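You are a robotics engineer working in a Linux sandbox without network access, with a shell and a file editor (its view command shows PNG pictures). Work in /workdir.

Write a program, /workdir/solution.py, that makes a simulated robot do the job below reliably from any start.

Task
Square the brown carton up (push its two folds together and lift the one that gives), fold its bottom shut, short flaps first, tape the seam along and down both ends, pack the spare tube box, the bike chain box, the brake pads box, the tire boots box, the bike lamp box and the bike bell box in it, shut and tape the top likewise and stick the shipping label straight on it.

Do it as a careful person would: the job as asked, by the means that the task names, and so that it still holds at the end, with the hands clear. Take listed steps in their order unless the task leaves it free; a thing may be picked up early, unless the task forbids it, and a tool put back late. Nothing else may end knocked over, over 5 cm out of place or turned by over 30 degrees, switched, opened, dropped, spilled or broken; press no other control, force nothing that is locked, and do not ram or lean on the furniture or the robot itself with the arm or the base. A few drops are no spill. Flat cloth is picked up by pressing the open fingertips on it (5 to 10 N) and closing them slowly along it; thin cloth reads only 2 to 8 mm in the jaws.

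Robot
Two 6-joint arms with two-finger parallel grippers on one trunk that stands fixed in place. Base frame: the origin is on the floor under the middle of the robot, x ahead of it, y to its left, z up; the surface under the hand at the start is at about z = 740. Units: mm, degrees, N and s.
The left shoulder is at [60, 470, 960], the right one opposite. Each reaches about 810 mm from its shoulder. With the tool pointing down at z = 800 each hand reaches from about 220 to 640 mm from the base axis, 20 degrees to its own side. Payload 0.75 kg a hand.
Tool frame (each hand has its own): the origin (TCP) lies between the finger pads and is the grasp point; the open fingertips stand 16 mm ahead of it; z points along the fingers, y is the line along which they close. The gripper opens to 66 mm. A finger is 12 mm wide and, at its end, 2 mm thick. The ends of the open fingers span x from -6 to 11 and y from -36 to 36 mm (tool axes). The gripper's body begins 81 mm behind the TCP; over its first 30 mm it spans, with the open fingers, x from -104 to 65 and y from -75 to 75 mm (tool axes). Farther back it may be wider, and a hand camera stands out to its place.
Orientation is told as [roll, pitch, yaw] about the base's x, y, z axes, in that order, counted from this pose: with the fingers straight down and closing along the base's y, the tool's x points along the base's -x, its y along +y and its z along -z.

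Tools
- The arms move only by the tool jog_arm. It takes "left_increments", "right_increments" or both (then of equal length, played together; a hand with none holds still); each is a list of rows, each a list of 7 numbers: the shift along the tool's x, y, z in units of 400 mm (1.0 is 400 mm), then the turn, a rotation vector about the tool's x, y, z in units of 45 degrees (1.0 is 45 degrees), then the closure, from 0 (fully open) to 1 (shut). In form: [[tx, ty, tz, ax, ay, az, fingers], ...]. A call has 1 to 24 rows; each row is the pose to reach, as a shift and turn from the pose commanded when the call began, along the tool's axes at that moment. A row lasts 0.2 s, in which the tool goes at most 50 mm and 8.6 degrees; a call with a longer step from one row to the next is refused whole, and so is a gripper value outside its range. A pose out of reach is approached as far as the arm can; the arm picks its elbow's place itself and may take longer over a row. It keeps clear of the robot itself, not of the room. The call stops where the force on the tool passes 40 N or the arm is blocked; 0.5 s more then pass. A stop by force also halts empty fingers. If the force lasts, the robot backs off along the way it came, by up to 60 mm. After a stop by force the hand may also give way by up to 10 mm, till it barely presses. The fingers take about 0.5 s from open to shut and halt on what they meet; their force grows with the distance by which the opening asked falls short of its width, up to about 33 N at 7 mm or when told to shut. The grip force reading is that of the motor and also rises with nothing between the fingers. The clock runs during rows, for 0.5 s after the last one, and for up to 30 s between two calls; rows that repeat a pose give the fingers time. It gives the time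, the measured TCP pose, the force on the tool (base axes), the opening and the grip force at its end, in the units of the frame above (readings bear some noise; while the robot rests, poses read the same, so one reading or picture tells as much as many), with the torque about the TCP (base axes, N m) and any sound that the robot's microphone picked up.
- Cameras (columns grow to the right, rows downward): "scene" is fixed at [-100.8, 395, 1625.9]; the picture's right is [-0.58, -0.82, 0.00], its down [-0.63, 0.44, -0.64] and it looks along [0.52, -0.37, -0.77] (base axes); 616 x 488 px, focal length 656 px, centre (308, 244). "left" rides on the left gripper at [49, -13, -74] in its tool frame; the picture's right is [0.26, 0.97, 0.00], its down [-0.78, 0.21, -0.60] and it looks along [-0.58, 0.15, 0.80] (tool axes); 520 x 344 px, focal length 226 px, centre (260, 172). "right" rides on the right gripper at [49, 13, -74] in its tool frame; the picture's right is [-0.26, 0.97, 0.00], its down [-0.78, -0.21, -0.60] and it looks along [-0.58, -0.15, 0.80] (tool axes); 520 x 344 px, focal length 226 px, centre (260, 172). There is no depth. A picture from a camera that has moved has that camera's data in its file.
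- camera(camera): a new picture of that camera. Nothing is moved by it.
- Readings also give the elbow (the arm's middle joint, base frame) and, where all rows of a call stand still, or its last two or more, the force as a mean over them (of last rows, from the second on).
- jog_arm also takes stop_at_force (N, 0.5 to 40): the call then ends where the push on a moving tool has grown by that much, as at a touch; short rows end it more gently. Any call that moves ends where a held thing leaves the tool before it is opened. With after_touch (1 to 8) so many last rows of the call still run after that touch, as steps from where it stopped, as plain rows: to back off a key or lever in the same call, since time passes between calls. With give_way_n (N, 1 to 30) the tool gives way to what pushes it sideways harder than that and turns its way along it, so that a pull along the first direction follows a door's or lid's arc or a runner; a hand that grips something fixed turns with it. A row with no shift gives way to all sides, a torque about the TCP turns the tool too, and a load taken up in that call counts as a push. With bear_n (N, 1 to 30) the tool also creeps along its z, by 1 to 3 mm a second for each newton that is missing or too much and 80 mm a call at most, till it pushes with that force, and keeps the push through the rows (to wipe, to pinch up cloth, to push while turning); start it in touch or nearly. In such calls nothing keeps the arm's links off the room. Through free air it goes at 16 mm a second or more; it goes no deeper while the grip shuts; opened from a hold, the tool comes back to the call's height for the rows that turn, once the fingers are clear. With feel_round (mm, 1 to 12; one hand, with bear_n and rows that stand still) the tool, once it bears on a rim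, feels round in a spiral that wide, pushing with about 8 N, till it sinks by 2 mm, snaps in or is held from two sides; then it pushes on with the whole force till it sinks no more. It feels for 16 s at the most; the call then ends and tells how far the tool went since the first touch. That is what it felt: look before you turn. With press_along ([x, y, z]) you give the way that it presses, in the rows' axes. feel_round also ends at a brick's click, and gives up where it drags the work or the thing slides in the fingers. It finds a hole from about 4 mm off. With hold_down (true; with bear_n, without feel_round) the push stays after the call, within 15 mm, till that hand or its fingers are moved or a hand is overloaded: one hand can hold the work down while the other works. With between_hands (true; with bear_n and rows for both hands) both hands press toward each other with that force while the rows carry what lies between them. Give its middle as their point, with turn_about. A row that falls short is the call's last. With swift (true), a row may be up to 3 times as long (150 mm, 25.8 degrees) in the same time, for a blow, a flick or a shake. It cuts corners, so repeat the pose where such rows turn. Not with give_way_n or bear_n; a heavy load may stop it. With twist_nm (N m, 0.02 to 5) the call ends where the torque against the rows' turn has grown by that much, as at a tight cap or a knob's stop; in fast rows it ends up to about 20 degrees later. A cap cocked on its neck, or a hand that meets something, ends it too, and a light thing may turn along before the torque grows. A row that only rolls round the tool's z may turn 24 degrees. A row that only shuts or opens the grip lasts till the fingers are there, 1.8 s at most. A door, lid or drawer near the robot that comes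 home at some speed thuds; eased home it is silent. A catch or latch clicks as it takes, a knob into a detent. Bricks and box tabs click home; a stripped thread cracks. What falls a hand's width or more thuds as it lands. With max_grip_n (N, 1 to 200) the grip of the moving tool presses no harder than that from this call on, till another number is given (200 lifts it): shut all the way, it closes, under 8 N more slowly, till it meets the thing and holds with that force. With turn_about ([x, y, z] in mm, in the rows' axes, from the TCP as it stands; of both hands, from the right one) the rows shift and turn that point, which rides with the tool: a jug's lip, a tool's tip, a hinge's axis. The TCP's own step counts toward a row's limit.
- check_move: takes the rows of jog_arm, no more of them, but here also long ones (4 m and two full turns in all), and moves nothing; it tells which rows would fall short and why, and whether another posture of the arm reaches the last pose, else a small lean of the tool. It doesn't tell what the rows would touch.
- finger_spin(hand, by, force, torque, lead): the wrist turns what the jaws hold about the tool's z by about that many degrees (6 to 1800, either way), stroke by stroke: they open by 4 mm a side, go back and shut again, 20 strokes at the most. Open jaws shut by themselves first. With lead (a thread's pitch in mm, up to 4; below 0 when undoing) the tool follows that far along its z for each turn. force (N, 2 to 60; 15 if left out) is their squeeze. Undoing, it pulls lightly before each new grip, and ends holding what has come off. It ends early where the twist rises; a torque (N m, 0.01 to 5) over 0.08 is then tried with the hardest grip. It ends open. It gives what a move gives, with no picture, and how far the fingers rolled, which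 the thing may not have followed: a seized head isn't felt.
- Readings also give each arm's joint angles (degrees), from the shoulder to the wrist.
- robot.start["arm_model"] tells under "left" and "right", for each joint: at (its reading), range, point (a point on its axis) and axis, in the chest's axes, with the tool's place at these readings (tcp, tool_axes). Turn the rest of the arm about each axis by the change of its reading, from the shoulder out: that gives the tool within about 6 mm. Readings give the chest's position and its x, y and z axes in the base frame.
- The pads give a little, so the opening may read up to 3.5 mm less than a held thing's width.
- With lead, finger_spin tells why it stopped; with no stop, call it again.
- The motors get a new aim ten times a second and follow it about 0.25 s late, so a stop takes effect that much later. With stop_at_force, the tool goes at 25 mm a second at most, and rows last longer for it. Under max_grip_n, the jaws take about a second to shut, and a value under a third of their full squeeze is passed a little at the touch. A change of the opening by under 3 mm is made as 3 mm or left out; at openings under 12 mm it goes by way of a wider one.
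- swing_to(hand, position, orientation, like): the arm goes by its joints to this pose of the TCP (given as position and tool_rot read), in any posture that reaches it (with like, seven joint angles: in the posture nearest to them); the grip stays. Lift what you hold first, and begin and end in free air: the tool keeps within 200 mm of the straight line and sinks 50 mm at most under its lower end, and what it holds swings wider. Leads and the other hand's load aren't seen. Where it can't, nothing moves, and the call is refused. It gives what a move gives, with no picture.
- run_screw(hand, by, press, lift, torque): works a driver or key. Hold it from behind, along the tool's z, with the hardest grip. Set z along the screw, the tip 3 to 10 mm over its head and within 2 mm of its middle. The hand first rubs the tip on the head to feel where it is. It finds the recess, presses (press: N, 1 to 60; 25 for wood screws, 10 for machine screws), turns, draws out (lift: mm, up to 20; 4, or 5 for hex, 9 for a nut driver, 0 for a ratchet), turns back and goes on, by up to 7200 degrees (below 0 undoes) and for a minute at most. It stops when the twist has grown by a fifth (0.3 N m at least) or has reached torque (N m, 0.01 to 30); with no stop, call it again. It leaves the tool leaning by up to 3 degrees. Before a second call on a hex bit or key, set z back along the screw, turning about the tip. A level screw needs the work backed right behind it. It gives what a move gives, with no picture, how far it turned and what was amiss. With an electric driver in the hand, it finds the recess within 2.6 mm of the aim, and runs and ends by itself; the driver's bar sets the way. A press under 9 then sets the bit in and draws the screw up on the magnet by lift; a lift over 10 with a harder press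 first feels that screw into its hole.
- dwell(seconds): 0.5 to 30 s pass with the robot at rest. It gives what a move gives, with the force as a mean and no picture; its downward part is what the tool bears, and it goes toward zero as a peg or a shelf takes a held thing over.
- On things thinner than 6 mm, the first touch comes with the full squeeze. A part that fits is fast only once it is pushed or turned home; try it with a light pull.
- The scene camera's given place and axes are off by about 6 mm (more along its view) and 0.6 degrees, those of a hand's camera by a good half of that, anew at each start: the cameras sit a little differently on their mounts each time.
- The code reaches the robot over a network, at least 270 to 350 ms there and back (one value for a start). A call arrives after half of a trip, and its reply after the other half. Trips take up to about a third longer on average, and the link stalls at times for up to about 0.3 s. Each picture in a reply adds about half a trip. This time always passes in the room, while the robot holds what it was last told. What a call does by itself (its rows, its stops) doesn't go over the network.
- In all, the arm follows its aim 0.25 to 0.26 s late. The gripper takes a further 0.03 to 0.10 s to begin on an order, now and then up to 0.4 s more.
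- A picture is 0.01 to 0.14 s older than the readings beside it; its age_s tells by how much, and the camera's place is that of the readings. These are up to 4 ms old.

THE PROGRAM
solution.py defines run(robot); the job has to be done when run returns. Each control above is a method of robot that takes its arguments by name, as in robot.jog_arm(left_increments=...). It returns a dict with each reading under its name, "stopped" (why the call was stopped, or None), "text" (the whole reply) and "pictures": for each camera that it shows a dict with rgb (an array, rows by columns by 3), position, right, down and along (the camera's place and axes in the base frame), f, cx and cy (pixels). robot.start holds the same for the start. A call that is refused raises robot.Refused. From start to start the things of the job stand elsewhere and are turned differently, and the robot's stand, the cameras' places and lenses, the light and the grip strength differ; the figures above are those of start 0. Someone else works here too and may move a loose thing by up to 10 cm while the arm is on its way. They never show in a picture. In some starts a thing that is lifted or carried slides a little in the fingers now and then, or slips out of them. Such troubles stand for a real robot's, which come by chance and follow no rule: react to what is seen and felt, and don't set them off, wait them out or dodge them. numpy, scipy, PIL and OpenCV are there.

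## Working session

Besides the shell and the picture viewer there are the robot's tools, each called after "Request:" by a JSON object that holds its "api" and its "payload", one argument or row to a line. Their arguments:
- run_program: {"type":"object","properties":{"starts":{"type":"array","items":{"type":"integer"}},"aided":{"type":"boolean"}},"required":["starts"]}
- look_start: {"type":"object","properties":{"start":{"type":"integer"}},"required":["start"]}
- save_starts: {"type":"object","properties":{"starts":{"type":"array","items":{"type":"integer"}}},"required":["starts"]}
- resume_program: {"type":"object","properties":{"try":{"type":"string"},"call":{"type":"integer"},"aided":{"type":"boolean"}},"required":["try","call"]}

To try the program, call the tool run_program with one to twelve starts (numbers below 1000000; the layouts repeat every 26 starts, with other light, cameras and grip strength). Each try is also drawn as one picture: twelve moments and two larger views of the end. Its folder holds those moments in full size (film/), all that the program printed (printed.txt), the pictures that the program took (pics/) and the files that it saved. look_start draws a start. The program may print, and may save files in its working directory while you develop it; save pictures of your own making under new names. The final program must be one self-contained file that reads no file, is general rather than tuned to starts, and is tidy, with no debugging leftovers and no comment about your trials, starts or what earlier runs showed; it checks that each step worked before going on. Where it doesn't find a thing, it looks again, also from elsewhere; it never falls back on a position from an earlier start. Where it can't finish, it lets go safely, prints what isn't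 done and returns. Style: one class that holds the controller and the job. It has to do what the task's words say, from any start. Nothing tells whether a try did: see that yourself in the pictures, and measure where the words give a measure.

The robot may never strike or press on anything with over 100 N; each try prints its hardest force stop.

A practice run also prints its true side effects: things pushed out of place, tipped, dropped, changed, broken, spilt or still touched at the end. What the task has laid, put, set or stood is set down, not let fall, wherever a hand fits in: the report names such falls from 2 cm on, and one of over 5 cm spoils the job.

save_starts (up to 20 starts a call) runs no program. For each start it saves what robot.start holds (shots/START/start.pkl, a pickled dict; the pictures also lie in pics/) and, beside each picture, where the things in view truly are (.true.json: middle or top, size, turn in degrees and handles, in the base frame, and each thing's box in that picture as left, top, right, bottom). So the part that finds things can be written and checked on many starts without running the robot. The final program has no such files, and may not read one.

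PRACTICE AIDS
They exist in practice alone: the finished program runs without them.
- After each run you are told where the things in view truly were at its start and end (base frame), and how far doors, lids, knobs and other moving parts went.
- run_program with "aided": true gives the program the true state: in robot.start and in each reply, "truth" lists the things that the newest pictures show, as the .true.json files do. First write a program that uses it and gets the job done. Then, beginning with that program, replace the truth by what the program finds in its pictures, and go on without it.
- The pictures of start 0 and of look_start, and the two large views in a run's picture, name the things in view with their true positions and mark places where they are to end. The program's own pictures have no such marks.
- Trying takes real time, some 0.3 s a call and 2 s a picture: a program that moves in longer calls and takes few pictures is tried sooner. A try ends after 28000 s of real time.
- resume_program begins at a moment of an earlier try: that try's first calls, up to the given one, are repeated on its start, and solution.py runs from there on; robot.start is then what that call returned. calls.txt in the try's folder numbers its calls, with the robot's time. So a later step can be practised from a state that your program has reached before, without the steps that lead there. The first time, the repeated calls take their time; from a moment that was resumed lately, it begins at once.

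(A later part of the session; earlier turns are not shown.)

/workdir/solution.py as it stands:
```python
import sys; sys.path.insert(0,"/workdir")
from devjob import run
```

```bash
cd /workdir && sed -n 420,840p src/p3_job.py
```

```text
            self.travel('left', put.q)
            self.confirm_carton('right')
            check()
            set_down(put)
        except RuntimeError:
            self.wait(2)
            lost_at_goal = self.gap('left') < 10 and norm((self.aim('left') - put.path[1])[:2, 3]) < 30
            if self.gap('left') > 10 and not alike(self.aim('left'), take.path[1], 100, 10):
                self.travel('left', take.q)
            set_down(take)
            if not lost_at_goal:
                self.set_box(name, self.boxes[name])
                raise
        self.go({'left': shift(put.path[1], 60 * Z)}, 20)
        arrived = self.share_of(BOX_PAINTS[name], self.shoot('left'), box_parts(name, goal)) > 0.04
        self.go({'left': put.path[0]}, 20)
        if not arrived:
            raise RuntimeError(f'the {name} is not where it was set down')

    def ease_of_box(self, name, start, goal, over):
        """The score of moving a box from start to goal."""
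        was, self.boxes[name] = self.boxes[name], start
        try:
            return self.plan_box(name, goal, over)[0]
        except RuntimeError:
            return -20
        finally:
            self.boxes[name] = was

    def bring_nearer(self, name):
        """Sets a box down where a grip that suits its place in the carton can take it."""
        blocks, shape = self.world(name, 'table', 'drop'), shell(*np.outer(BOXES[name], [-0.5, 0.5]), 20)
        spots = [pose([x, y, TABLE + BOXES[name][2] / 2], rz(yaw)) for x in self.station + np.arange(-30, 150, 30)
                 for y in range(170, 500, 30) for yaw in (0, -30)]
        for spot in sorted(spots, key=lambda T: abs(T[0, 3] - 450) / 20 - min(distance(place(T, shape), blocks), 45))[:25]:
            if self.ease_of_box(name, spot, *self.berth(name)) > 4 and self.ease_of_box(name, self.boxes[name], spot, 90) > -15:
                self.move_box(name, spot, 90)
                self.set_box(name, spot)
                return

    def berth(self, name):
        """Where a box is let go in the carton, and from how far above it comes; at the ends the hand has to lean."""
        (x, y, floor), (_, width, height) = STOWAGE[name], BOXES[name]
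        tilt = 25 * np.sign(y)
        c, s = cos_sin(abs(tilt))
        return self.inside() @ pose([x, y, floor + 1.5 + height / 2 * c + width / 2 * s], rx(tilt)), 85 - floor

    def stow(self, name):
        if self.ease_of_box(name, self.boxes[name], *self.berth(name)) < 2:
            self.bring_nearer(name)
        self.move_box(name, *self.berth(name))
        self.packed[name] = pose(STOWAGE[name] + BOXES[name][2] / 2 * Z)
        self.set_carton(self.carton)
        self.check_box(name)

    def open_up(self):
        """Turns the carton so that the left hand reaches into it, and spreads its long flaps."""
        def planner():
            plans = self.plan_splay()
            splayed = [flap_block(self.carton, out, SPLAYED * abs(out[0])) for out in (X, -X, Y, -Y)] + self.things['walls']
            for name, box in self.boxes.items():
                ways = {end: [moved(box, [0, 0, end]) @ box_grip(name, 8, 0)] for end in (0, 180)}
                plans[name, 'put'] = self.plan('left', {0: [self.berth(name)[0] @ box_grip(name, 8, 0)]}, [])
                if distance(box[None, :3, 3], splayed) < 150 and box[0, 3] < 540:
                    plans[name, 'take'] = self.plan('left', ways, splayed, 66)
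            return plans

        self.slide_for(planner, (0, 25, -25, 50), (-50, -45, -55))
        self.splay()

    # -------------------------------------------------------------------------------------------------- taping

    def plan_gun(self):
        """The right arm's postures high over, just over and on the handle of the gun as it lies."""
        blocks, best = self.world('gun', 'table', 'drop'), SimpleNamespace(score=-2, postures=None)
        for skew in sorted(range(-15, 16, 3), key=abs):
            for q in inverse('right', self.gun @ gun_grip(40, GRIP_X, GRIP_Z, skew)):
                if best.score < 16 - abs(skew) / 3:
                    postures = [nudged('right', q, by * Z - back * self.gun[:3, 0]) for by, back in ((170, 10), (60, 15))] + [q]
                    room = min(distance(place(forward('right', p), hand_shape('right', 56, 0)), blocks) for p in postures)
                    score = min(1.5 * room, 16) - abs(skew) / 3
                    if score > best.score and room > 2 and spare_range(np.array(postures) - self.arms['right'].offset) > 5:
                        best = SimpleNamespace(score=score, postures=postures)
        if best.postures is None:
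            raise RuntimeError('the tape gun is out of reach')
        return best

    def drag_gun(self, goal):
        """Drags the gun over the table by its handle till it lies there."""
        for _ in range(4):
            if alike(self.gun, goal, 15, 10):
                return
            frames, ways = [self.gun, *between(self.gun, goal, 3)], {}
            for (lean, x), end in itertools.product(((30, -55), (15, -55), (0, -62), (-15, -85)), (0, 180)):
                grips = [moved(frame @ gun_grip(lean, x, 0), [0, 0, end]) for frame in frames]
                ways[lean, end] = [shift(grips[0], 70 * Z), *grips, shift(grips[-1], 140 * Z)]
            plan = self.plan('right', ways, self.world('gun', 'table', 'drop'), 46, 0)
            self.set_grip(0.3, 'right')
            self.travel('right', plan.q)
            self.go({'right': plan.path[1]}, 6, hold=1)
            self.go(grip={'right': 1}, hold=5)
            self.go({'right': plan.path[2:-1]}, 5, 3, hold=1)
            self.go(grip={'right': 0.3}, hold=5)
            self.go({'right': plan.path[-1]}, 12)
            self.set_grip(0, 'right')
            self.gun = goal
            self.find_gun()
        raise RuntimeError('the tape gun does not slide to its place')

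    def take_gun(self):
        """Grips the gun's handle close to the roll, so that its end comes to rest under the hand, and lifts it."""
        was = self.gun
        self.set_grip(0, 'right')
        self.travel('right', self.plan_gun().postures[0])
        self.find_gun()
        self.gun_home = self.gun
        try:
            self.plan_gun()
        except RuntimeError:
            self.drag_gun(was)
        high, over, on = self.plan_gun().postures
        self.set_grip(0.15, 'right')
        self.travel('right', high)
        self.bend('right', over, 20)
        if self.share_of('red', self.shoot('right'), [place(self.gun, gun_parts()[1])]) < 0.3:
            raise RuntimeError('the tape gun has been moved')
        self.bend('right', on, 6)
        self.go(grip={'right': 1}, hold=5)
        self.hold_gun(HELD)
        del self.things['gun']
        self.rack = high, over, on
        self.bend('right', over, 6)
        self.bend('right', high, 14)
        self.check_gun()

    def put_gun_back(self):
        """Lays the gun down the way it was lifted, and sees to it that it lies where it was found."""
        high, over, on = self.rack
        if self.gap('right') > 10:
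            self.travel('right', high)
            self.bend('right', over, 14)
            self.bend('right', on, 5)
        self.hold_gun(None)
        self.go(grip={'right': 0.15}, hold=5)
        if self.aim('right')[2, 3] < TABLE + 60:
            self.bend('right', over, 10)
        self.things['gun'] = gun_blocks(self.gun)
        self.travel('right', high)
        self.set_grip(0, 'right')
        self.find_gun()
        self.drag_gun(self.gun_home)

    def hold_gun(self, held):
        """Notes the gun's pose in the right hand's frame."""
        arm, self.held = self.arms['right'], held
        if held is None:
            arm.load, arm.contact, arm.cargo = None, TIP, None
            return
        arm.load, arm.contact = (0.3, place(held, [10, 0, 0])), place(held, ROLLER)
        arm.cargo = np.vstack([place(T, shell(*np.c_[-half, half], 20)) for T, half in gun_blocks(held)])

    def seam(self):
        """The frame on the shut carton whose y runs along the seam to the left."""
        return shift(facing(self.carton, X), 1.5 * Z)

    def on_seam(self, y, z, nod):
        """The right hand with the gun's roller at that place along and over the seam."""
        top = self.seam()
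        return gun_pose(place(top, [0, y, z]), top[:3, 1], nod) @ inv(self.gun_in_hand())

    def gun_in_hand(self):
        return HELD if self.held is None else self.held

    def plan_tape(self):
        """The gun's course, and how the left hand holds the long flaps down ahead of it and beside it."""
        top, blocks = self.seam(), self.world(*CARTON)
        ahead = {(tilt, y): [tip_at(place(top, [0, y + back, z]), fork(-top[:3, 1], tilt))
                             for back, z in ((60, 70), (0, 80), (0, 3))] for tilt, y in ((25, 90), (35, 90), (45, 90), (48, 98))}
        beside = {(y, yaw, flip): [touching(place(top, [52, y, 0]), Z, chisel(rz(yaw) @ -top[:3, 0], 47, flip), off)
                                   for off in (50, 0)] for y in (-30, 0, 30) for yaw in range(0, 61, 15) for flip in (1, -1)}
        plans = {'gun': self.plan('right', {0: [self.on_seam(*mark) for mark in COURSE]}, self.world(*CARTON, 'gun'), least=-4)}
        for name, ways, gap, marks in (('ahead', ahead, 66, COURSE[:1]), ('beside', beside, 0, COURSE[5:8])):
            hands = dense([self.on_seam(*mark) for mark in marks])[::2]
            other = [b for T, q in zip(hands, trace('right', hands, plans['gun'].q))
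                     for b in arm_blocks('right', q) + gun_blocks(T @ self.gun_in_hand())]
            plans[name] = self.plan('left', ways, blocks + other, gap)
        return plans

    def press_top(self, plan, closure):
        """The left hand bears on the long flaps."""
        self.set_grip(closure, 'left')
        self.travel('left', plan.q)
        self.go({'left': plan.path[1:]}, 8)
        self.go(push={'left': -14 * Z}, rows=3)

    def tape(self):
        """Lays one strip up the far end, along the seam and down the near end, and cuts it there."""
        top, plans = self.seam(), self.plan_tape()
        along = top[:3, 1]

        def roll(marks, forward, down, speed=5):
            self.go({'right': [self.on_seam(*mark) for mark in marks]}, speed, 3, push={'right': forward * along - down * Z})
            self.feel_gun()
            return place(inv(top) @ self.where('right') @ self.held, ROLLER)

        self.park('left')
        self.travel('right', plans['gun'].q)
        self.confirm_carton('left')
        self.press_top(plans['ahead'], 0)
        self.set_flaps(X, 90)
        self.sounds.clear()
        for force in (10, 11, 13):
            roll(COURSE[1:2], 0, 0, 15)
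            self.check_gun()
            roll(COURSE[2:3], 0, 0, 3)
            roll(COURSE[2:3], force, 0)
            if self.heard('rip'):
                break
        else:
            raise RuntimeError('the tape does not stick')
        roll([(-END, 2, FAR - 4)], force, -2)
        roll([(-END, 14, FAR - 10)], 4, -2, 3)
        roll([(-END + 6, 20, 20), (-104, 18, 15)], 0, 0, 3)
        self.look_at_gun()
        for y in range(-104, -78, 5):
            if roll([(y, 17, 15)], 0, 0, 3)[1] > -106 and roll([(y + 4, 12, 8)], 2, 10, 2)[1] > -106:
                break
        else:
            raise RuntimeError('the roller does not get over the edge')
        if roll([(-30, 12, -8)], 2, 10)[1] < -50 or self.heard('snap'):
            raise RuntimeError('the tape does not run along the seam')
        held = self.aim('left')
        self.go({'left': shift(held, 15 * Z)}, 5, push={'left': np.zeros(3)})
        self.go({'left': [shift(held, 50 * along + 25 * Z), shift(held, 100 * along + 60 * Z)]}, 15)
        self.press_top(plans['beside'], 1)
        roll([(20, 12, -20)], 2, 11)
        roll([(60, 12, -30)], 2, 11)
        roll([(100, 12, -40)], 1, 12)
        roll([(HALF_L - 4, 12, -42)], 0, 12, 3)
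        roll([(HALF_L - 2, 13, -48)], 0, 0, 1)
        roll([(HALF_L + 4, 15, NEAR)], 0, 0, 3)
        roll([(END + 4, 8, NEAR)], 0, 0, 3)
        roll([(END + 2, -4, NEAR)], 0, 0, 3)
        laid = self.heard('rip')
        roll([(END, -5, NEAR)], -9, 0, 1)
        _, y, z = roll([(END, -20, NEAR)], -9, 1)
        last = -20 - (TAB + z - 1.15 * (END - y))
        roll([(END, last, NEAR)], -9, 1, 3)
        whole = not self.heard('snap')
        for nod in (-50, -45, -40, -35, -30, -25):
            roll([(END + max(0, nod + 38) * 0.4, last + 5, nod)], -5, 0)
        roll(COURSE[9:], 0, 0, 10)
        self.go({'left': plans['beside'].path[0]}, 10, push={'left': np.zeros(3)})
        if not (whole and self.heard('rip') > laid > 11):
            raise RuntimeError('the tape has not run off the roll all the way')

    # ------------------------------------------------------------------------------------------------ the label

    def plan_peel(self):
        label = self.label
        ahead, ways = label[:3, 0], {}
        for dip, side, flip in itertools.product((25, 35, 40), range(-60, 61, 10), (1, -1)):
            R = rot(dip * label[:3, 1]) @ rz(side) @ chisel(ahead, 90, flip)
            grip = tip_at(place(label, [-LABEL[0] / 2 + 12, 0, 0]), R)
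            ways[dip, side, flip] = [shift(grip, up * Z - back * ahead)
                                     for back, up in ((16, 45), (16, 0), (0, 0), (0, 12), (0, 30), (10, 55), (20, 90), (20, 140))]
        for dip, side, least in ((35, 0, 8), (35, 20, 8), (35, 40, 6), (40, 60, 4), (40, 60, 0)):
            with contextlib.suppress(RuntimeError):
                some = {key: way for key, way in ways.items() if key[0] <= dip and abs(key[1]) <= side}
                return self.plan('right', some, self.world('feeder', 'label'), 24, least=least)
        raise RuntimeError('the label is out of reach')

    def take_label(self):
        """Pinches the label's free end and peels it off its feeder."""
        for _ in range(4):
            was = self.label
            shot = self.face('right', was[:3, 3], [[x, y, -1] for x in (0, 0.5, 1) for y in (-0.5, 0)], 260)
            self.find('label', self.see_label, 'right', [shot])
            if alike(was, self.label, 8, 4):
                break
        plan = self.plan_peel()
        self.set_grip(0.62, 'right')
        self.travel('right', plan.q)
        self.go({'right': plan.path[1:3]}, 5, hold=1)
        self.go({'right': plan.path[3]}, 6, grip={'right': 0.85})
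        self.go(grip={'right': 1}, hold=4)
        self.go({'right': plan.path[4:]}, 4)
        del self.things['label']
        self.pinch = label_grip(*plan.key[1:])
        self.arms['right'].cargo = place(inv(self.pinch), np.vstack(label_parts() + label_parts(10, 6)))

    def plan_stick(self, pinch):
        """The right hand's arc that lays the label down from its far end, and the left hand's way of pressing it."""
        spot, blocks = self.seam() @ pose([LABEL_X, 0, 0]), self.world(*CARTON)
        arc = [spot @ pose(LABEL[0] / 2 * Y - 101 * rx(-angle) @ Y) @ pinch for angle in (40, 30, 20, 12, 5)]
        ways = {(yaw, flip): [spot @ touching(y * Y, Z, chisel(rz(yaw) @ -Y, 47, flip), off)
                              for y, off in ((44, 50), (44, 0), (-44, 0))]
                for yaw in (-30, -15, 0, 15, 30) for flip in (1, -1)}
        return {'left': self.plan('left', ways, blocks), 'right': self.plan('right', {0: [shift(arc[0], 50 * Z), *arc]}, blocks)}

    def lay_label(self):
        """Brings the label over the carton, turns it into line with the seam and lays it down."""
        arm = self.arms['right']
        if arm.cargo is None:
            pinch = label_grip(*self.plan_peel().key[1:])
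            self.slide_for(lambda: self.plan_stick(pinch), (-40, -80, 0), (0, 20, -20, 40))
            self.take_label()
        self.travel('right', self.plan_stick(self.pinch)['right'].q)
        hanging = self.look_at_label(self.where('right') @ inv(self.pinch))
        if hanging is None:
            arm.cargo = None
            raise RuntimeError('the label is not in the fingers')
        self.pinch = inv(hanging) @ self.where('right')
        self.confirm_carton('left')
        plan = self.plan_stick(self.pinch)['right']
        self.travel('right', plan.q)
        self.go({'right': plan.path[1]}, 5)
        arm.cargo = None
        self.go({'right': plan.path[2:]}, 3)

    def press_label(self):
        """Holds the label down while the right hand lets go of it, and presses it on all over."""
        spot, held, plan = self.seam() @ pose([LABEL_X, 0, 0]), self.aim('right'), self.plan_stick(self.pinch)['left']
        dabs = [(0, 44), (0, 22), (0, 0), (0, -22), (0, -44), (26, -44), (-26, -44), (-26, 0), (26, 0), (26, 44), (-26, 44)]
        self.set_grip(1, 'left')
        self.travel('left', plan.q)
        for x, y in dabs:
            on = touching(place(spot, [x, y, 0]), Z, plan.path[0][:3, :3])
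            self.go({'left': shift(on, 14 * Z)}, 12)
            self.go({'left': on}, 4)
            self.go(push={'left': -9 * Z}, rows=3, hold=2)
            if self.arms['right'].grip:
                self.go(grip={'right': 0.85}, hold=4)
                self.go({'right': [shift(held, -30 * spot[:3, 1]), shift(held, -70 * spot[:3, 1] + 30 * Z)]}, 4)
                self.park('right')
            self.go({'left': shift(on, 14 * Z)}, 5, push={'left': np.zeros(3)})
        self.go({'left': shift(on, 60 * Z)}, 12)
        self.check_label()

    def check_label(self):
        shots = self.watch()
        self.find('carton', self.see_carton, 'left', shots)
        spot = self.seam() @ pose([LABEL_X, 0, 0], rz(90))
        label, _ = self.locate(shots, corners([block(np.eye(4), [0, 0, 0], [*LABEL, 0.4])]), ['white'], spot[2, 3], spot)
        self.note_fit('stuck', _, [yaw_of(label) - yaw_of(spot), *(label - spot)[:2, 3]] if _ else [0])
        if label is None or abs(wrap(yaw_of(label) - yaw_of(spot), 180)) > 6 or norm((label - spot)[:2, 3]) > 25:
            raise RuntimeError('the label does not lie straight on the carton')

    # ----------------------------------------------------------------------------------------------------- the job

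    def seal(self):
        """Fetches the gun, tapes the seam that is up, and puts the gun back."""
        self.slide_for(lambda: {**self.plan_tape(), 'take': self.plan_gun()}, (-120, -135, -105, -150), (45, 40, 50, 35))
        self.take_gun()
        self.tape()
        self.park('left')
        self.put_gun_back()
        self.find_carton()
        if min(self.pair(X)) < 78:
            raise RuntimeError('the tape does not hold the flaps down')
        self.set_carton(self.carton, [TUCKED, TUCKED, 90, 90])

    def retreat(self):
        """Stops pushing, lets go of the carton, puts the gun back, and draws both hands clear."""
        self.go(push={hand: np.zeros(3) for hand in HANDS}, rows=3)
        for hand, arm in self.arms.items():
            if arm.cargo is None and self.room(hand, arm.q, self.world()) < 40:
                self.set_grip(min(arm.grip, 0.85), hand)
                with contextlib.suppress(RuntimeError):
                    self.bend(hand, nudged(hand, arm.q, 45 * Z - 55 * self.aim(hand)[:3, 2]), 10)
        self.park('left')
        if self.held is not None:
            self.put_gun_back()
        self.park()

    def attempt(self, name, step, tries=5):
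        """Does a step; if it goes wrong, draws back, looks at the carton and begins it again. False if all tries fail."""
        for count in range(tries):
            try:
                if count:
                    self.retreat()
                    self.find_carton()
                step()
                return True
            except (*TROUBLES, self.robot.Refused) as trouble:
                self.trouble(trouble)
                print(f'Trouble in the step "{name}": {trouble}')
        return False

    def steps_of_job(self):
        return [('look the table over', self.survey),
                ('square the carton up', self.square_up),
                ('stand it bottom up', self.stand_up),
                ('shut the bottom', self.shut),
                ('tape the bottom', self.seal),
                ('turn the carton over', self.turn_over),
                ('spread its top flaps', self.open_up),
                *((f'pack the {name}', functools.partial(self.stow, name)) for name in STOWAGE),
                ('shut the top', self.shut),
                ('tape the top', self.seal),
                ('lay the label on', self.lay_label),
                ('press the label down', self.press_label)]

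    def work(self):
        """Does the job; where it cannot go on, it lets go and tells what is not done."""
        steps = self.steps_of_job()
        while steps and self.attempt(*steps[0]):
            steps.pop(0)
        if steps:
            print('Not done: ' + ', '.join(name for name, _ in steps) + '.')
            with contextlib.suppress(*TROUBLES, self.robot.Refused):
                self.retreat()
        else:
            print('The carton is packed, taped and labelled.')


def run(robot):
    Packer(robot).work()
```

```bash
cd /workdir && cat devjob.py | head -150; cat final.sh dev.sh sum.sh
```

```text
import pickle, os, sys, time, traceback, json
import job
from job import *
np.set_printoptions(precision=1, suppress=True, linewidth=200)
I4=np.eye(4)
SKIP=('last_truth','robot','reading','logf','truth','n','verbose','t0')
class Dev(Packer):
    def __init__(s,robot,state=None):
        s.logf=open('log.txt','a'); s.n=0; s.truth={}; s.verbose=1; s.t0=time.time(); s.frame=I4; s.tag=''; s.done=[]
        if 'left_position' not in robot.start: robot.start=robot.dwell(seconds=.5); s.n=1
        super().__init__(robot); s.note(robot.start)
        if state:
            st=pickle.load(open('/workdir/runs/'+state+'.pkl','rb')); s.n+=st.pop('calls'); fresh=s.arms; s.__dict__.update(st); s.log('resumed',state)
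            for h in HANDS: s.arms[h]=SimpleNamespace(**{**vars(fresh[h]),**vars(s.arms[h])})
    def log(s,*a): print(*a,file=s.logf,flush=True)
    def state(s): return dict({k:v for k,v in s.__dict__.items() if k not in SKIP},calls=s.n)
    def save(s,name):
        pickle.dump(s.state(),open(name+'.pkl','wb')); s.log('SAVED',name,'call',s.n,'t %d real %d'%(s.reading['t'],time.time()-s.t0))
    def note(s,r):
        for t in r.get('truth',[]): s.truth[t['name']]=t
    def call(s,name,**k):
        s.n+=1
        if name!='camera' and s.truth.get('_seen'): s.truth={}
        try: r=super().call(name,**k)
        except s.robot.Refused as e: s.n-=1; name=='swing_to' or s.log('  refused',name,e); raise
        s.note(r)
        if r.get('heard') and name!='jog_arm': s.log('  heard',name,r['heard'])
        if name=='camera':
            s.truth['_seen']={'name':''}; s.last_truth=s.truth
            cam=k['camera']; pickle.dump(dict(pic=r['pictures'][cam],r={k:v for k,v in s.reading.items() if k not in('pictures','truth')},truth=r.get('truth'),cam=cam,tag=s.tag or s.stack(),state=s.state()),open('shot_%04d_%s.pkl'%(s.n,cam),'wb'))
        return r
    def stack(s):
        f=sys._getframe(1); out=[]
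        while f:
            if f.f_code.co_filename.endswith('/job.py') and f.f_code.co_name not in ('shoot','<lambda>','<listcomp>','attempt','watch','send','follow','go','call'): out.append(f.f_code.co_name)
            f=f.f_back
        return '<'.join(out[:2])
    def status(s,h):
        if h=='right' and s.held is not None and s.carton is not None:
            return 'roller[%d %d %d]'%tuple(np.round(place(inv(s.seam())@s.where(h)@s.held,ROLLER)))+'g%.1f'%s.gap(h)+' T%.2f'%norm(s.reading['right_ft_torque'])
        A,C=s.where(h),s.aim(h); f=lambda v:' '.join('%d'%round(x) for x in v)
        return '%s[%s]e[%s]F[%s]'%(h[0],f(place(A,TIP)),f(A[:3,3]-C[:3,3]),f(s.reading[h+'_wrist_force']))+('g%.1f'%s.gap(h) if 0.2<s.gap(h)<64 else '')
    def send(s,steps,options):
        k=len(s.sounds)
        try: return super().send(steps,options)
        finally:
            if s.verbose: s.log('#%d'%s.n,s.stack().split('<')[0],*[s.status(h) for h in steps],*s.sounds[k:])
    def trouble(s,e): s.log('TROUBLE',s.n,str(e)[:150],[f.name for f in traceback.extract_tb(e.__traceback__) if f.filename.endswith('/job.py')][1:5]); s.see('trouble')
    def note_fit(s,a,share,x): s.log('   fit',s.stack(),a,'%.2f'%share,np.array(x))
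    def approach(s,*a):
        r=super().approach(*a); s.log('  plans',s.stack(),{h:(p.key,round(p.score)) for h,p in r.items()}); return r
    def slide_for(s,planner,*a):
        super().slide_for(planner,*a); s.log('  at %d,%d,%d = %d'%(*s.carton[:2,3],wrap(yaw_of(s.carton),180),s.fitness(s.carton,planner)))
    def angles(s):
        return ' '.join('%s=%d'%(''.join(w[0] if w!='back' else 'k' for w in n.split()[2:]),t['now']) for n,t in sorted(s.truth.items()) if 'now' in t)
    def true_carton(s,S=None):
        S=s.carton if S is None else S
        P=np.array([t['pivot'] if 'flap' in n else t['centre'] for n,t in s.truth.items() if n.startswith('brown carton') and 'inside' not in n])
        if S is None or len(P)<3: return None
        P=place(s.frame,P)
        M=np.array([o*(81.5 if o[0] else 116.5)+Z*z for o in (X,-X,Y,-Y) for z in ((0,-50.5,-101) if o[0] else (-3.5,-50.5,-97.5))]); c=place(S,-50.5*Z)
        f=lambda x:turn(shift(S,[x[0],x[1],x[3]]),rz(x[2]),c+[x[0],x[1],0])
        def res(x):
            D=P[:,None]-place(f(x),M); return D[np.arange(len(P)),norm(D,axis=2).argmin(1)].ravel()
        r=min((least_squares(res,[0,0,a,0]) for a in (0,-25,25)),key=lambda r:r.cost); return f(r.x),r.x,np.sqrt(np.mean(r.fun**2))
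    def cmp(s,name,T,period=180,turn=0):
        t=s.truth.get(name)
        if t and T is not None: s.log('  true',name,'off',place(s.frame,t['centre'])[:2]-T[:2,3],'%.1f'%wrap(t['yaw']+turn+yaw_of(s.frame)-yaw_of(T),period),'z',t['centre'][2],'tilt',t.get('tilt'))
    def find_carton(s):
        was=s.flat if s.carton is None else s.carton
        r=super().find_carton(); s.log('  carton',r[:3,3],'from expected',r[:2,3]-was[:2,3],'%.1f'%wrap(rotvec(r[:3,:3]@was[:3,:3].T)[2],180))
        if s.carton is None: s.cmp('brown carton',s.flat,180,90); s.log('  opened %.1f'%s.opened,s.angles())
        else: c=s.true_carton(); s.log('  true',s.angles(),'' if c is None else 'off %s %.1f'%(c[1],c[2]),'| seen skew %.1f'%s.skew,s.flaps)
        return r
    def survey(s):
        super().survey(); t=s.truth.get('brown carton')
        if t: s.frame=s.flat@inv(pose([*t['centre'][:2],TABLE],rz(t['yaw']+90)))
        s.log('  offsets',*[a.offset for a in s.arms.values()],'edge',s.edge,'flat',s.flat[:2,3],'%.0f'%yaw_of(s.flat))
    def see_box(s,n,shots): r=super().see_box(n,shots); r and s.cmp(n,s.boxes[n]); return r
    def see_gun(s,shots): r=super().see_gun(shots); r and s.cmp('red tape gun',s.gun); return r
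    def see_label(s,shots): r=super().see_label(shots); r and s.cmp('shipping label',s.label,180,90); return r
    def see(s,tag='',cam='scene',*what):
        s.tag=tag; s.call('camera',camera=cam); s.tag=''
        c=s.true_carton(); g=s.truth.get('red tape gun'); G=s.held is not None and s.where('right')@s.held
        s.log('  see',s.n,tag,s.angles() if s.held is None else ' '.join(a for a in s.angles().split() if 'f' in a and a[0] in 'kf'),'' if c is None else 'off %s %.1f'%(c[1],c[2]),*(['gun',G[:3,:3].T@(place(s.frame,g['centre'])-G[:3,3]),'%.1f'%(g['tilt']-np.degrees(np.arccos(G[2,2])))] if g and s.held is not None else []),*[(n,s.truth[n]['centre'],s.truth[n]['yaw'],s.truth[n]['tilt']) for n in s.truth if any(w in n for w in what)])
    def debug(s,tag):
        if tag=='carried': s.see(tag,'left')
        elif CFG.get('debug'): s.see(tag,'scene')
        if s.stack().startswith('stick_label'): s.see(tag,'left'); s.see(tag,'right')
    if not hasattr(Packer,'look_at_gun'):
        def look_at_gun(s):
            for c in ('right','left','scene'): s.see('gun',c)
    if not hasattr(Packer,'check_box'):
        def check_box(s,n):
            s.truth=s.last_truth
            for m in BOXES:
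                t=s.truth.get(m)
                if t and m in s.packed: B=s.inside()@s.packed[m]; s.log('  in',m,place(inv(B)@s.frame,t['centre']),round(wrap(t['yaw']-yaw_of(B),180)),t['tilt'],t['foot_top_z'])
CFG=json.load(open('/workdir/cfg.json'))
KEYS='survey square tip shut1 tape1 over open chain pads tube bell lamp boots shut2 tape2 label check'.split()
def run(robot):
    d=Dev(robot,CFG.get('resume'))
    try:
        for name,(title,step) in zip(KEYS,d.steps_of_job()):
            if name in d.done: continue
            d.log('==',name)
            if not d.attempt(title,step,CFG.get('tries',5)): d.log('FAILED',d.n,name); d.retreat(); break
            if name in ('tape1','tape2') and CFG.get('far'):
                top=d.seam()
                with contextlib.suppress(RuntimeError): d.face('right',place(top,[0,-118,-40]),[top[:3,1]+a*top[:3,0]-b*Z for a in (0,.5,1) for b in (.7,1.2)],250); d.park()
            d.done.append(name); d.save(name)
            if name==CFG.get('until'): break
    except Exception:
        e=sys.exc_info()[1]; d.log('FAILED',d.n,repr(e)[:200],['%s:%d'%(f.name,f.lineno) for f in traceback.extract_tb(e.__traceback__) if f.filename.endswith('/job.py')]); d.see('failed')
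#!/bin/bash
# the self-contained program: job.py without the practice hooks
cd /workdir; ./build.sh
grep -vE 'self\.(note_fit|trouble|check_box)\(' job.py > solution.py; python3 -m pyflakes solution.py; python3 -c "import solution"; wc solution.py; awk 'length>130' solution.py | wc -l
#!/bin/bash
cd /workdir; ./build.sh; printf 'import sys; sys.path.insert(0,"/workdir")\nfrom devjob import run\n' > solution.py
#!/bin/bash
# usage: sum.sh NNN : one-glance summary of each try of that run
for R in $(ls -dv runs/$1_*); do echo "$(basename $R): $(grep SAVED $R/log.txt | tail -1)"; grep -E 'TROUBLE|FAILED' $R/log.txt | cut -c1-${W:-230} | sed 's/^/    /'; done
```

```bash
cd /workdir && cat runs/078_start6/log.txt | cut -c1-220 | head -120
```

```text
== survey
#1 bend l[304 374 1095]e[-3 -1 6]F[4 -1 5]
#2 bend l[303 375 1096]e[-1 0 6]F[5 -1 5]
#3 bend r[357 -289 1092]e[-1 0 6]F[6 3 4]
#4 bend r[304 -376 1096]e[0 -1 6]F[4 -1 5]
#8 bend l[405 212 1093]e[1 0 8]F[-9 4 -6]
#9 bend l[384 38 957]e[1 -1 7]F[-12 11 -3]
#11 bend l[255 -62 925]e[4 -2 8]F[-2 10 -1]
#13 bend l[510 60 975]e[1 0 8]F[8 -10 -2]
#14 bend l[505 81 973]e[2 -2 8]F[7 -9 -3]
#17 bend l[283 208 924]e[0 0 2]F[7 -3 -4]
#19 bend l[359 169 949]e[0 1 -2]F[-7 2 0]
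#20 bend l[429 151 958]e[1 0 -1]F[-10 2 -1]
#21 bend l[433 151 957]e[1 -1 0]F[-10 3 0]
#23 bend l[538 162 1070]e[0 0 -1]F[10 -4 -3]
#24 bend l[534 188 1051]e[0 0 -1]F[10 -4 -2]
#27 bend l[321 211 937]e[0 -1 1]F[6 -5 -1]
#29 bend l[280 198 913]e[0 0 -2]F[1 1 3]
#30 bend l[252 121 966]e[0 0 -3]F[1 1 1]
#32 bend l[430 45 959]e[1 2 0]F[-6 10 -2]
#33 bend l[475 29 939]e[-1 0 1]F[-9 10 -3]
#35 bend l[579 267 1065]e[0 -1 -1]F[10 -5 2]
#37 bend l[435 407 1072]e[0 0 1]F[10 -4 2]
#39 bend l[304 375 1091]e[0 0 1]F[4 1 5]
#40 bend l[304 375 1092]e[1 0 2]F[4 -2 3]
#41 bend r[402 -212 1094]e[-3 0 9]F[-8 -3 -4]
#42 bend r[383 -36 962]e[1 3 13]F[-6 -6 0]
#44 bend r[253 64 931]e[1 3 14]F[-3 -17 -3]
#46 bend r[508 -59 976]e[0 1 9]F[8 10 -1]
#47 bend r[504 -82 974]e[1 1 9]F[7 9 -4]
#50 bend r[282 -207 922]e[-1 0 0]F[6 3 -4]
#52 bend r[360 -170 950]e[0 -1 -1]F[-6 -2 1]
#53 bend r[427 -152 958]e[-1 -1 -1]F[-8 -2 0]
#54 bend r[432 -153 958]e[0 -1 0]F[-4 -2 1]
#56 bend r[538 -161 1071]e[-1 2 0]F[9 4 -3]
#57 bend r[533 -187 1051]e[-1 1 -1]F[8 5 -3]
#60 bend r[320 -212 937]e[-1 -1 1]F[7 5 -1]
#62 bend r[280 -200 913]e[-1 -2 -2]F[0 0 3]
#63 bend r[251 -123 966]e[0 -2 -4]F[0 -4 3]
#65 bend r[429 -44 960]e[0 -1 1]F[-6 -10 -3]
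#66 bend r[475 -28 940]e[-1 0 2]F[-10 -13 -2]
#68 bend r[582 -269 1062]e[3 -1 -4]F[8 6 0]
#70 bend r[434 -405 1071]e[-1 2 0]F[9 4 2]
#72 bend r[304 -374 1090]e[0 1 1]F[5 1 4]
#73 bend r[303 -374 1091]e[-1 1 1]F[5 1 4]
   fit locate<see_flat 0 0.83 [ 0.1  0.2 -0.1]
   fit locate<see_flat 0 0.87 [0. 0. 0.]
   fit locate<see_gun 1 0.73 [-0.1  5.7  4.2]
  true red tape gun off [-2.7 -2.2] -0.9 z 769.0 tilt 0
   fit locate<see_label 1 0.82 [-0.  -0.1  0.1]
  true shipping label off [-3.7 -2.1] -0.9 z 815.0 tilt 0
   fit locate<see_box 1 0.56 [ 4.1 -2.4  5.4]
  true spare tube box off [ 3.  -4.7] 0.0 z 760.0 tilt 0
   fit locate<see_box 1 0.68 [0.  2.3 1.8]
  true bike chain box off [ 3.3 -5.9] -0.3 z 752.0 tilt 0
   fit locate<see_box 1 0.74 [-3.  -0.5  0. ]
  true brake pads box off [ 3.6 -4. ] -0.1 z 751.0 tilt 0
   fit locate<see_box 1 0.58 [ 3.4 -6.7 -0.3]
  true tire boots box off [ 3.5 -4.7] -0.5 z 751.0 tilt 0
   fit locate<see_box 1 0.67 [3.7 1.6 4.6]
  true bike lamp box off [ 4.5 -3.1] -0.9 z 757.0 tilt 0
   fit locate<see_box 1 0.74 [ 3.8 -1.5  4.3]
  true bike bell box off [ 3.4 -3.6] -0.2 z 759.0 tilt 0
  offsets [ 0.5  0.1  0.1 -2.6  1.  -4.4] [ 1.2  0.5 -0.5 -2.1 -0.4 -3.5] edge 228.0 flat [370.   34.9] 1
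SAVED survey call 76 t 209 real 214
== square
#77 set_grip l[301 381 1086]e[0 0 2]F[4 0 4] r[306 -377 1091]e[0 -1 1]F[4 2 5]
#78 bend l[400 163 889]e[-1 0 0]F[-6 6 1]
#79 bend l[371 95 791]e[2 0 1]F[-6 6 3]
#80 bend r[408 -154 903]e[0 0 0]F[-6 -5 0]
#81 bend r[372 -75 792]e[0 0 2]F[-5 -6 2]
   fit carton_stays<approach stays 0.61 [ 0.  -0.6 47. ]
  plans make_room<square_up {'left': ((0, 10, 1), 20), 'right': ((0, 10, -1), 20)}
#83 make_room l[369 94 750]e[-1 -1 0]F[2 -2 5] r[370 -74 752]e[-1 1 1]F[0 -1 7]
#84 make_room l[369 94 750]e[-1 -1 0]F[2 0 13] r[370 -74 752]e[-1 1 1]F[-5 -6 14]
#85 make_room l[438 95 750]e[-3 0 -1]F[-10 6 9] r[410 -70 751]e[-1 2 1]F[-9 -5 12]
#86 make_room l[441 95 750]e[-3 0 -1]F[-11 6 8] r[411 -71 752]e[-2 4 1]F[-2 3 9]
#87 make_room l[443 95 750]e[-1 0 0]F[-1 0 1] r[412 -71 752]e[-1 4 1]F[3 6 1]
#88 make_room l[439 99 786]e[-1 4 -5]F[6 -5 -5] r[413 -73 789]e[2 -1 -2]F[2 1 -6]
#89 bend l[386 315 1058]e[-1 -1 1]F[8 -2 2]
#90 bend l[301 375 1091]e[-2 0 1]F[4 -1 4]
#91 set_grip l[301 375 1090]e[-3 0 0]F[0 -1 -1]
#92 bend r[382 -310 1055]e[0 1 1]F[7 3 2]
#93 bend r[303 -374 1091]e[-1 1 1]F[5 1 2]
#94 set_grip r[302 -374 1091]e[-2 1 1]F[5 2 3]
   fit locate<see_flat 0 0.86 [-0.   0.5  0.9]
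  carton [430.   36.5 740. ] from expected [0.  0.5] 0.9
  true brown carton off [-0.1  0. ] -0.3 z 742.0 tilt 0
  opened 0.0 kbf=0 ktf=0 kw=178 fbf=0 lbf=0 ltf=0 lw=2 rbf=0 rtf=0 rw=2
#98 set_grip l[301 374 1089]e[-3 -1 0]F[2 0 3] r[302 -374 1090]e[-2 1 0]F[4 -1 4]
#99 bend l[451 198 886]e[-1 0 -1]F[-8 3 0]
#100 bend l[449 158 811]e[-1 -2 1]F[-8 4 4]
#101 bend r[386 -246 826]e[0 0 1]F[-5 -3 3]
#102 bend r[386 -244 820]e[1 1 0]F[-4 -3 4]
   fit carton_stays<approach stays 0.77 [  0.3  -0.2 108. ]
  plans push_folds<square_up {'left': (0, 20), 'right': (0, 20)}
#104 push_folds l[448 159 758]e[-1 -1 -2]F[-2 2 3] r[382 -246 768]e[-3 -1 -1]F[1 0 4]
#105 push_folds l[449 159 741]e[-1 -1 1]F[-3 3 4] r[380 -247 746]e[-5 -2 -3]F[-4 -2 4]
#106 push_folds l[449 151 741]e[0 -1 1]F[-8 4 4] r[388 -237 749]e[2 0 -1]F[-4 -2 4]
#107 squeeze l[450 150 741]e[1 -2 1]F[-2 12 4] r[389 -237 749]e[2 0 -1]F[-3 -11 4]
#108 push_folds l[450 151 741]e[2 -1 1]F[-3 13 4] r[389 -236 758]e[3 1 0]F[5 -8 -8]
#109 squeeze l[451 151 741]e[2 -1 1]F[-5 18 5] r[388 -236 749]e[2 1 -1]F[-7 -15 5]
#110 push_folds l[451 151 741]e[2 -1 1]F[-4 17 5] r[388 -235 759]e[2 1 1]F[0 -12 -8]
#111 squeeze l[451 151 741]e[3 -1 1]F[4 18 3] r[391 -236 752]e[4 1 3]F[-3 -18 5]
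#112 push_folds l[451 150 741]e[3 -2 1]F[4 17 2] r[388 -235 759]e[2 1 1]F[0 -16 -7]
#113 push_folds l[451 150 741]e[3 -2 1]F[4 17 2] r[388 -230 785]e[0 2 2]F[-1 -16 -5]
#114 squeeze l[450 150 741]e[2 -2 1]F[-1 10 2] r[388 -222 810]e[-1 0 -1]F[0 -7 -6]
#115 squeeze l[450 149 741]e[1 -3 1]F[-7 9 3] r[393 -191 857]e[-1 0 0]F[0 -4 -4]
#116 squeeze l[448 137 741]e[2 0 1]F[-9 9 3] r[396 -170 882]e[0 3 0]F[3 -1 -5]
#117 squeeze l[443 113 741]e[1 0 1]F[-8 7 3] r[398 -159 898]e[-1 1 -1]F[8 2 -2]
#118 squeeze l[437 80 743]e[0 -3 3]F[-8 6 4] r[396 -161 904]e[-3 1 0]F[6 1 0]
#119 squeeze l[438 73 742]e[3 0 2]F[-10 10 6] r[398 -152 904]e[-1 1 0]F[-6 -5 4]
#120 squeeze l[434 69 771]e[-2 -2 -1]F[10 -6 -9] r[396 -165 904]e[-2 1 0]F[7 2 -3]
#121 squeeze l[433 70 810]e[-3 -3 -2]F[9 -4 -7] r[395 -170 902]e[-2 1 0]F[0 -1 6]
#122 squeeze l[430 61 836]e[-4 -2 -2]F[2 0 -7] r[398 -161 903]e[-1 1 0]F[-6 -5 2]
#123 squeeze l[429 49 859]e[-3 -1 -4]F[0 0 -8] r[399 -153 903]e[0 1 0]F[-6 -4 3]
#124 squeeze l[427 34 881]e[-3 -2 -3]F[1 0 -8] r[401 -140 903]e[0 3 0]F[-5 -5 4]
#125 squeeze l[429 29 888]e[1 3 -8]F[1 3 -8] r[406 -136 902]e[3 -2 0]F[-7 -9 6]
#127 squeeze l[433 59 849]e[-1 2 0]F[3 0 3] r[405 -128 903]e[1 1 1]F[-6 -5 3]
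#128 squeeze l[437 79 793]e[1 1 0]F[2 0 2] r[405 -127 903]e[1 1 0]F[0 0 0]
```

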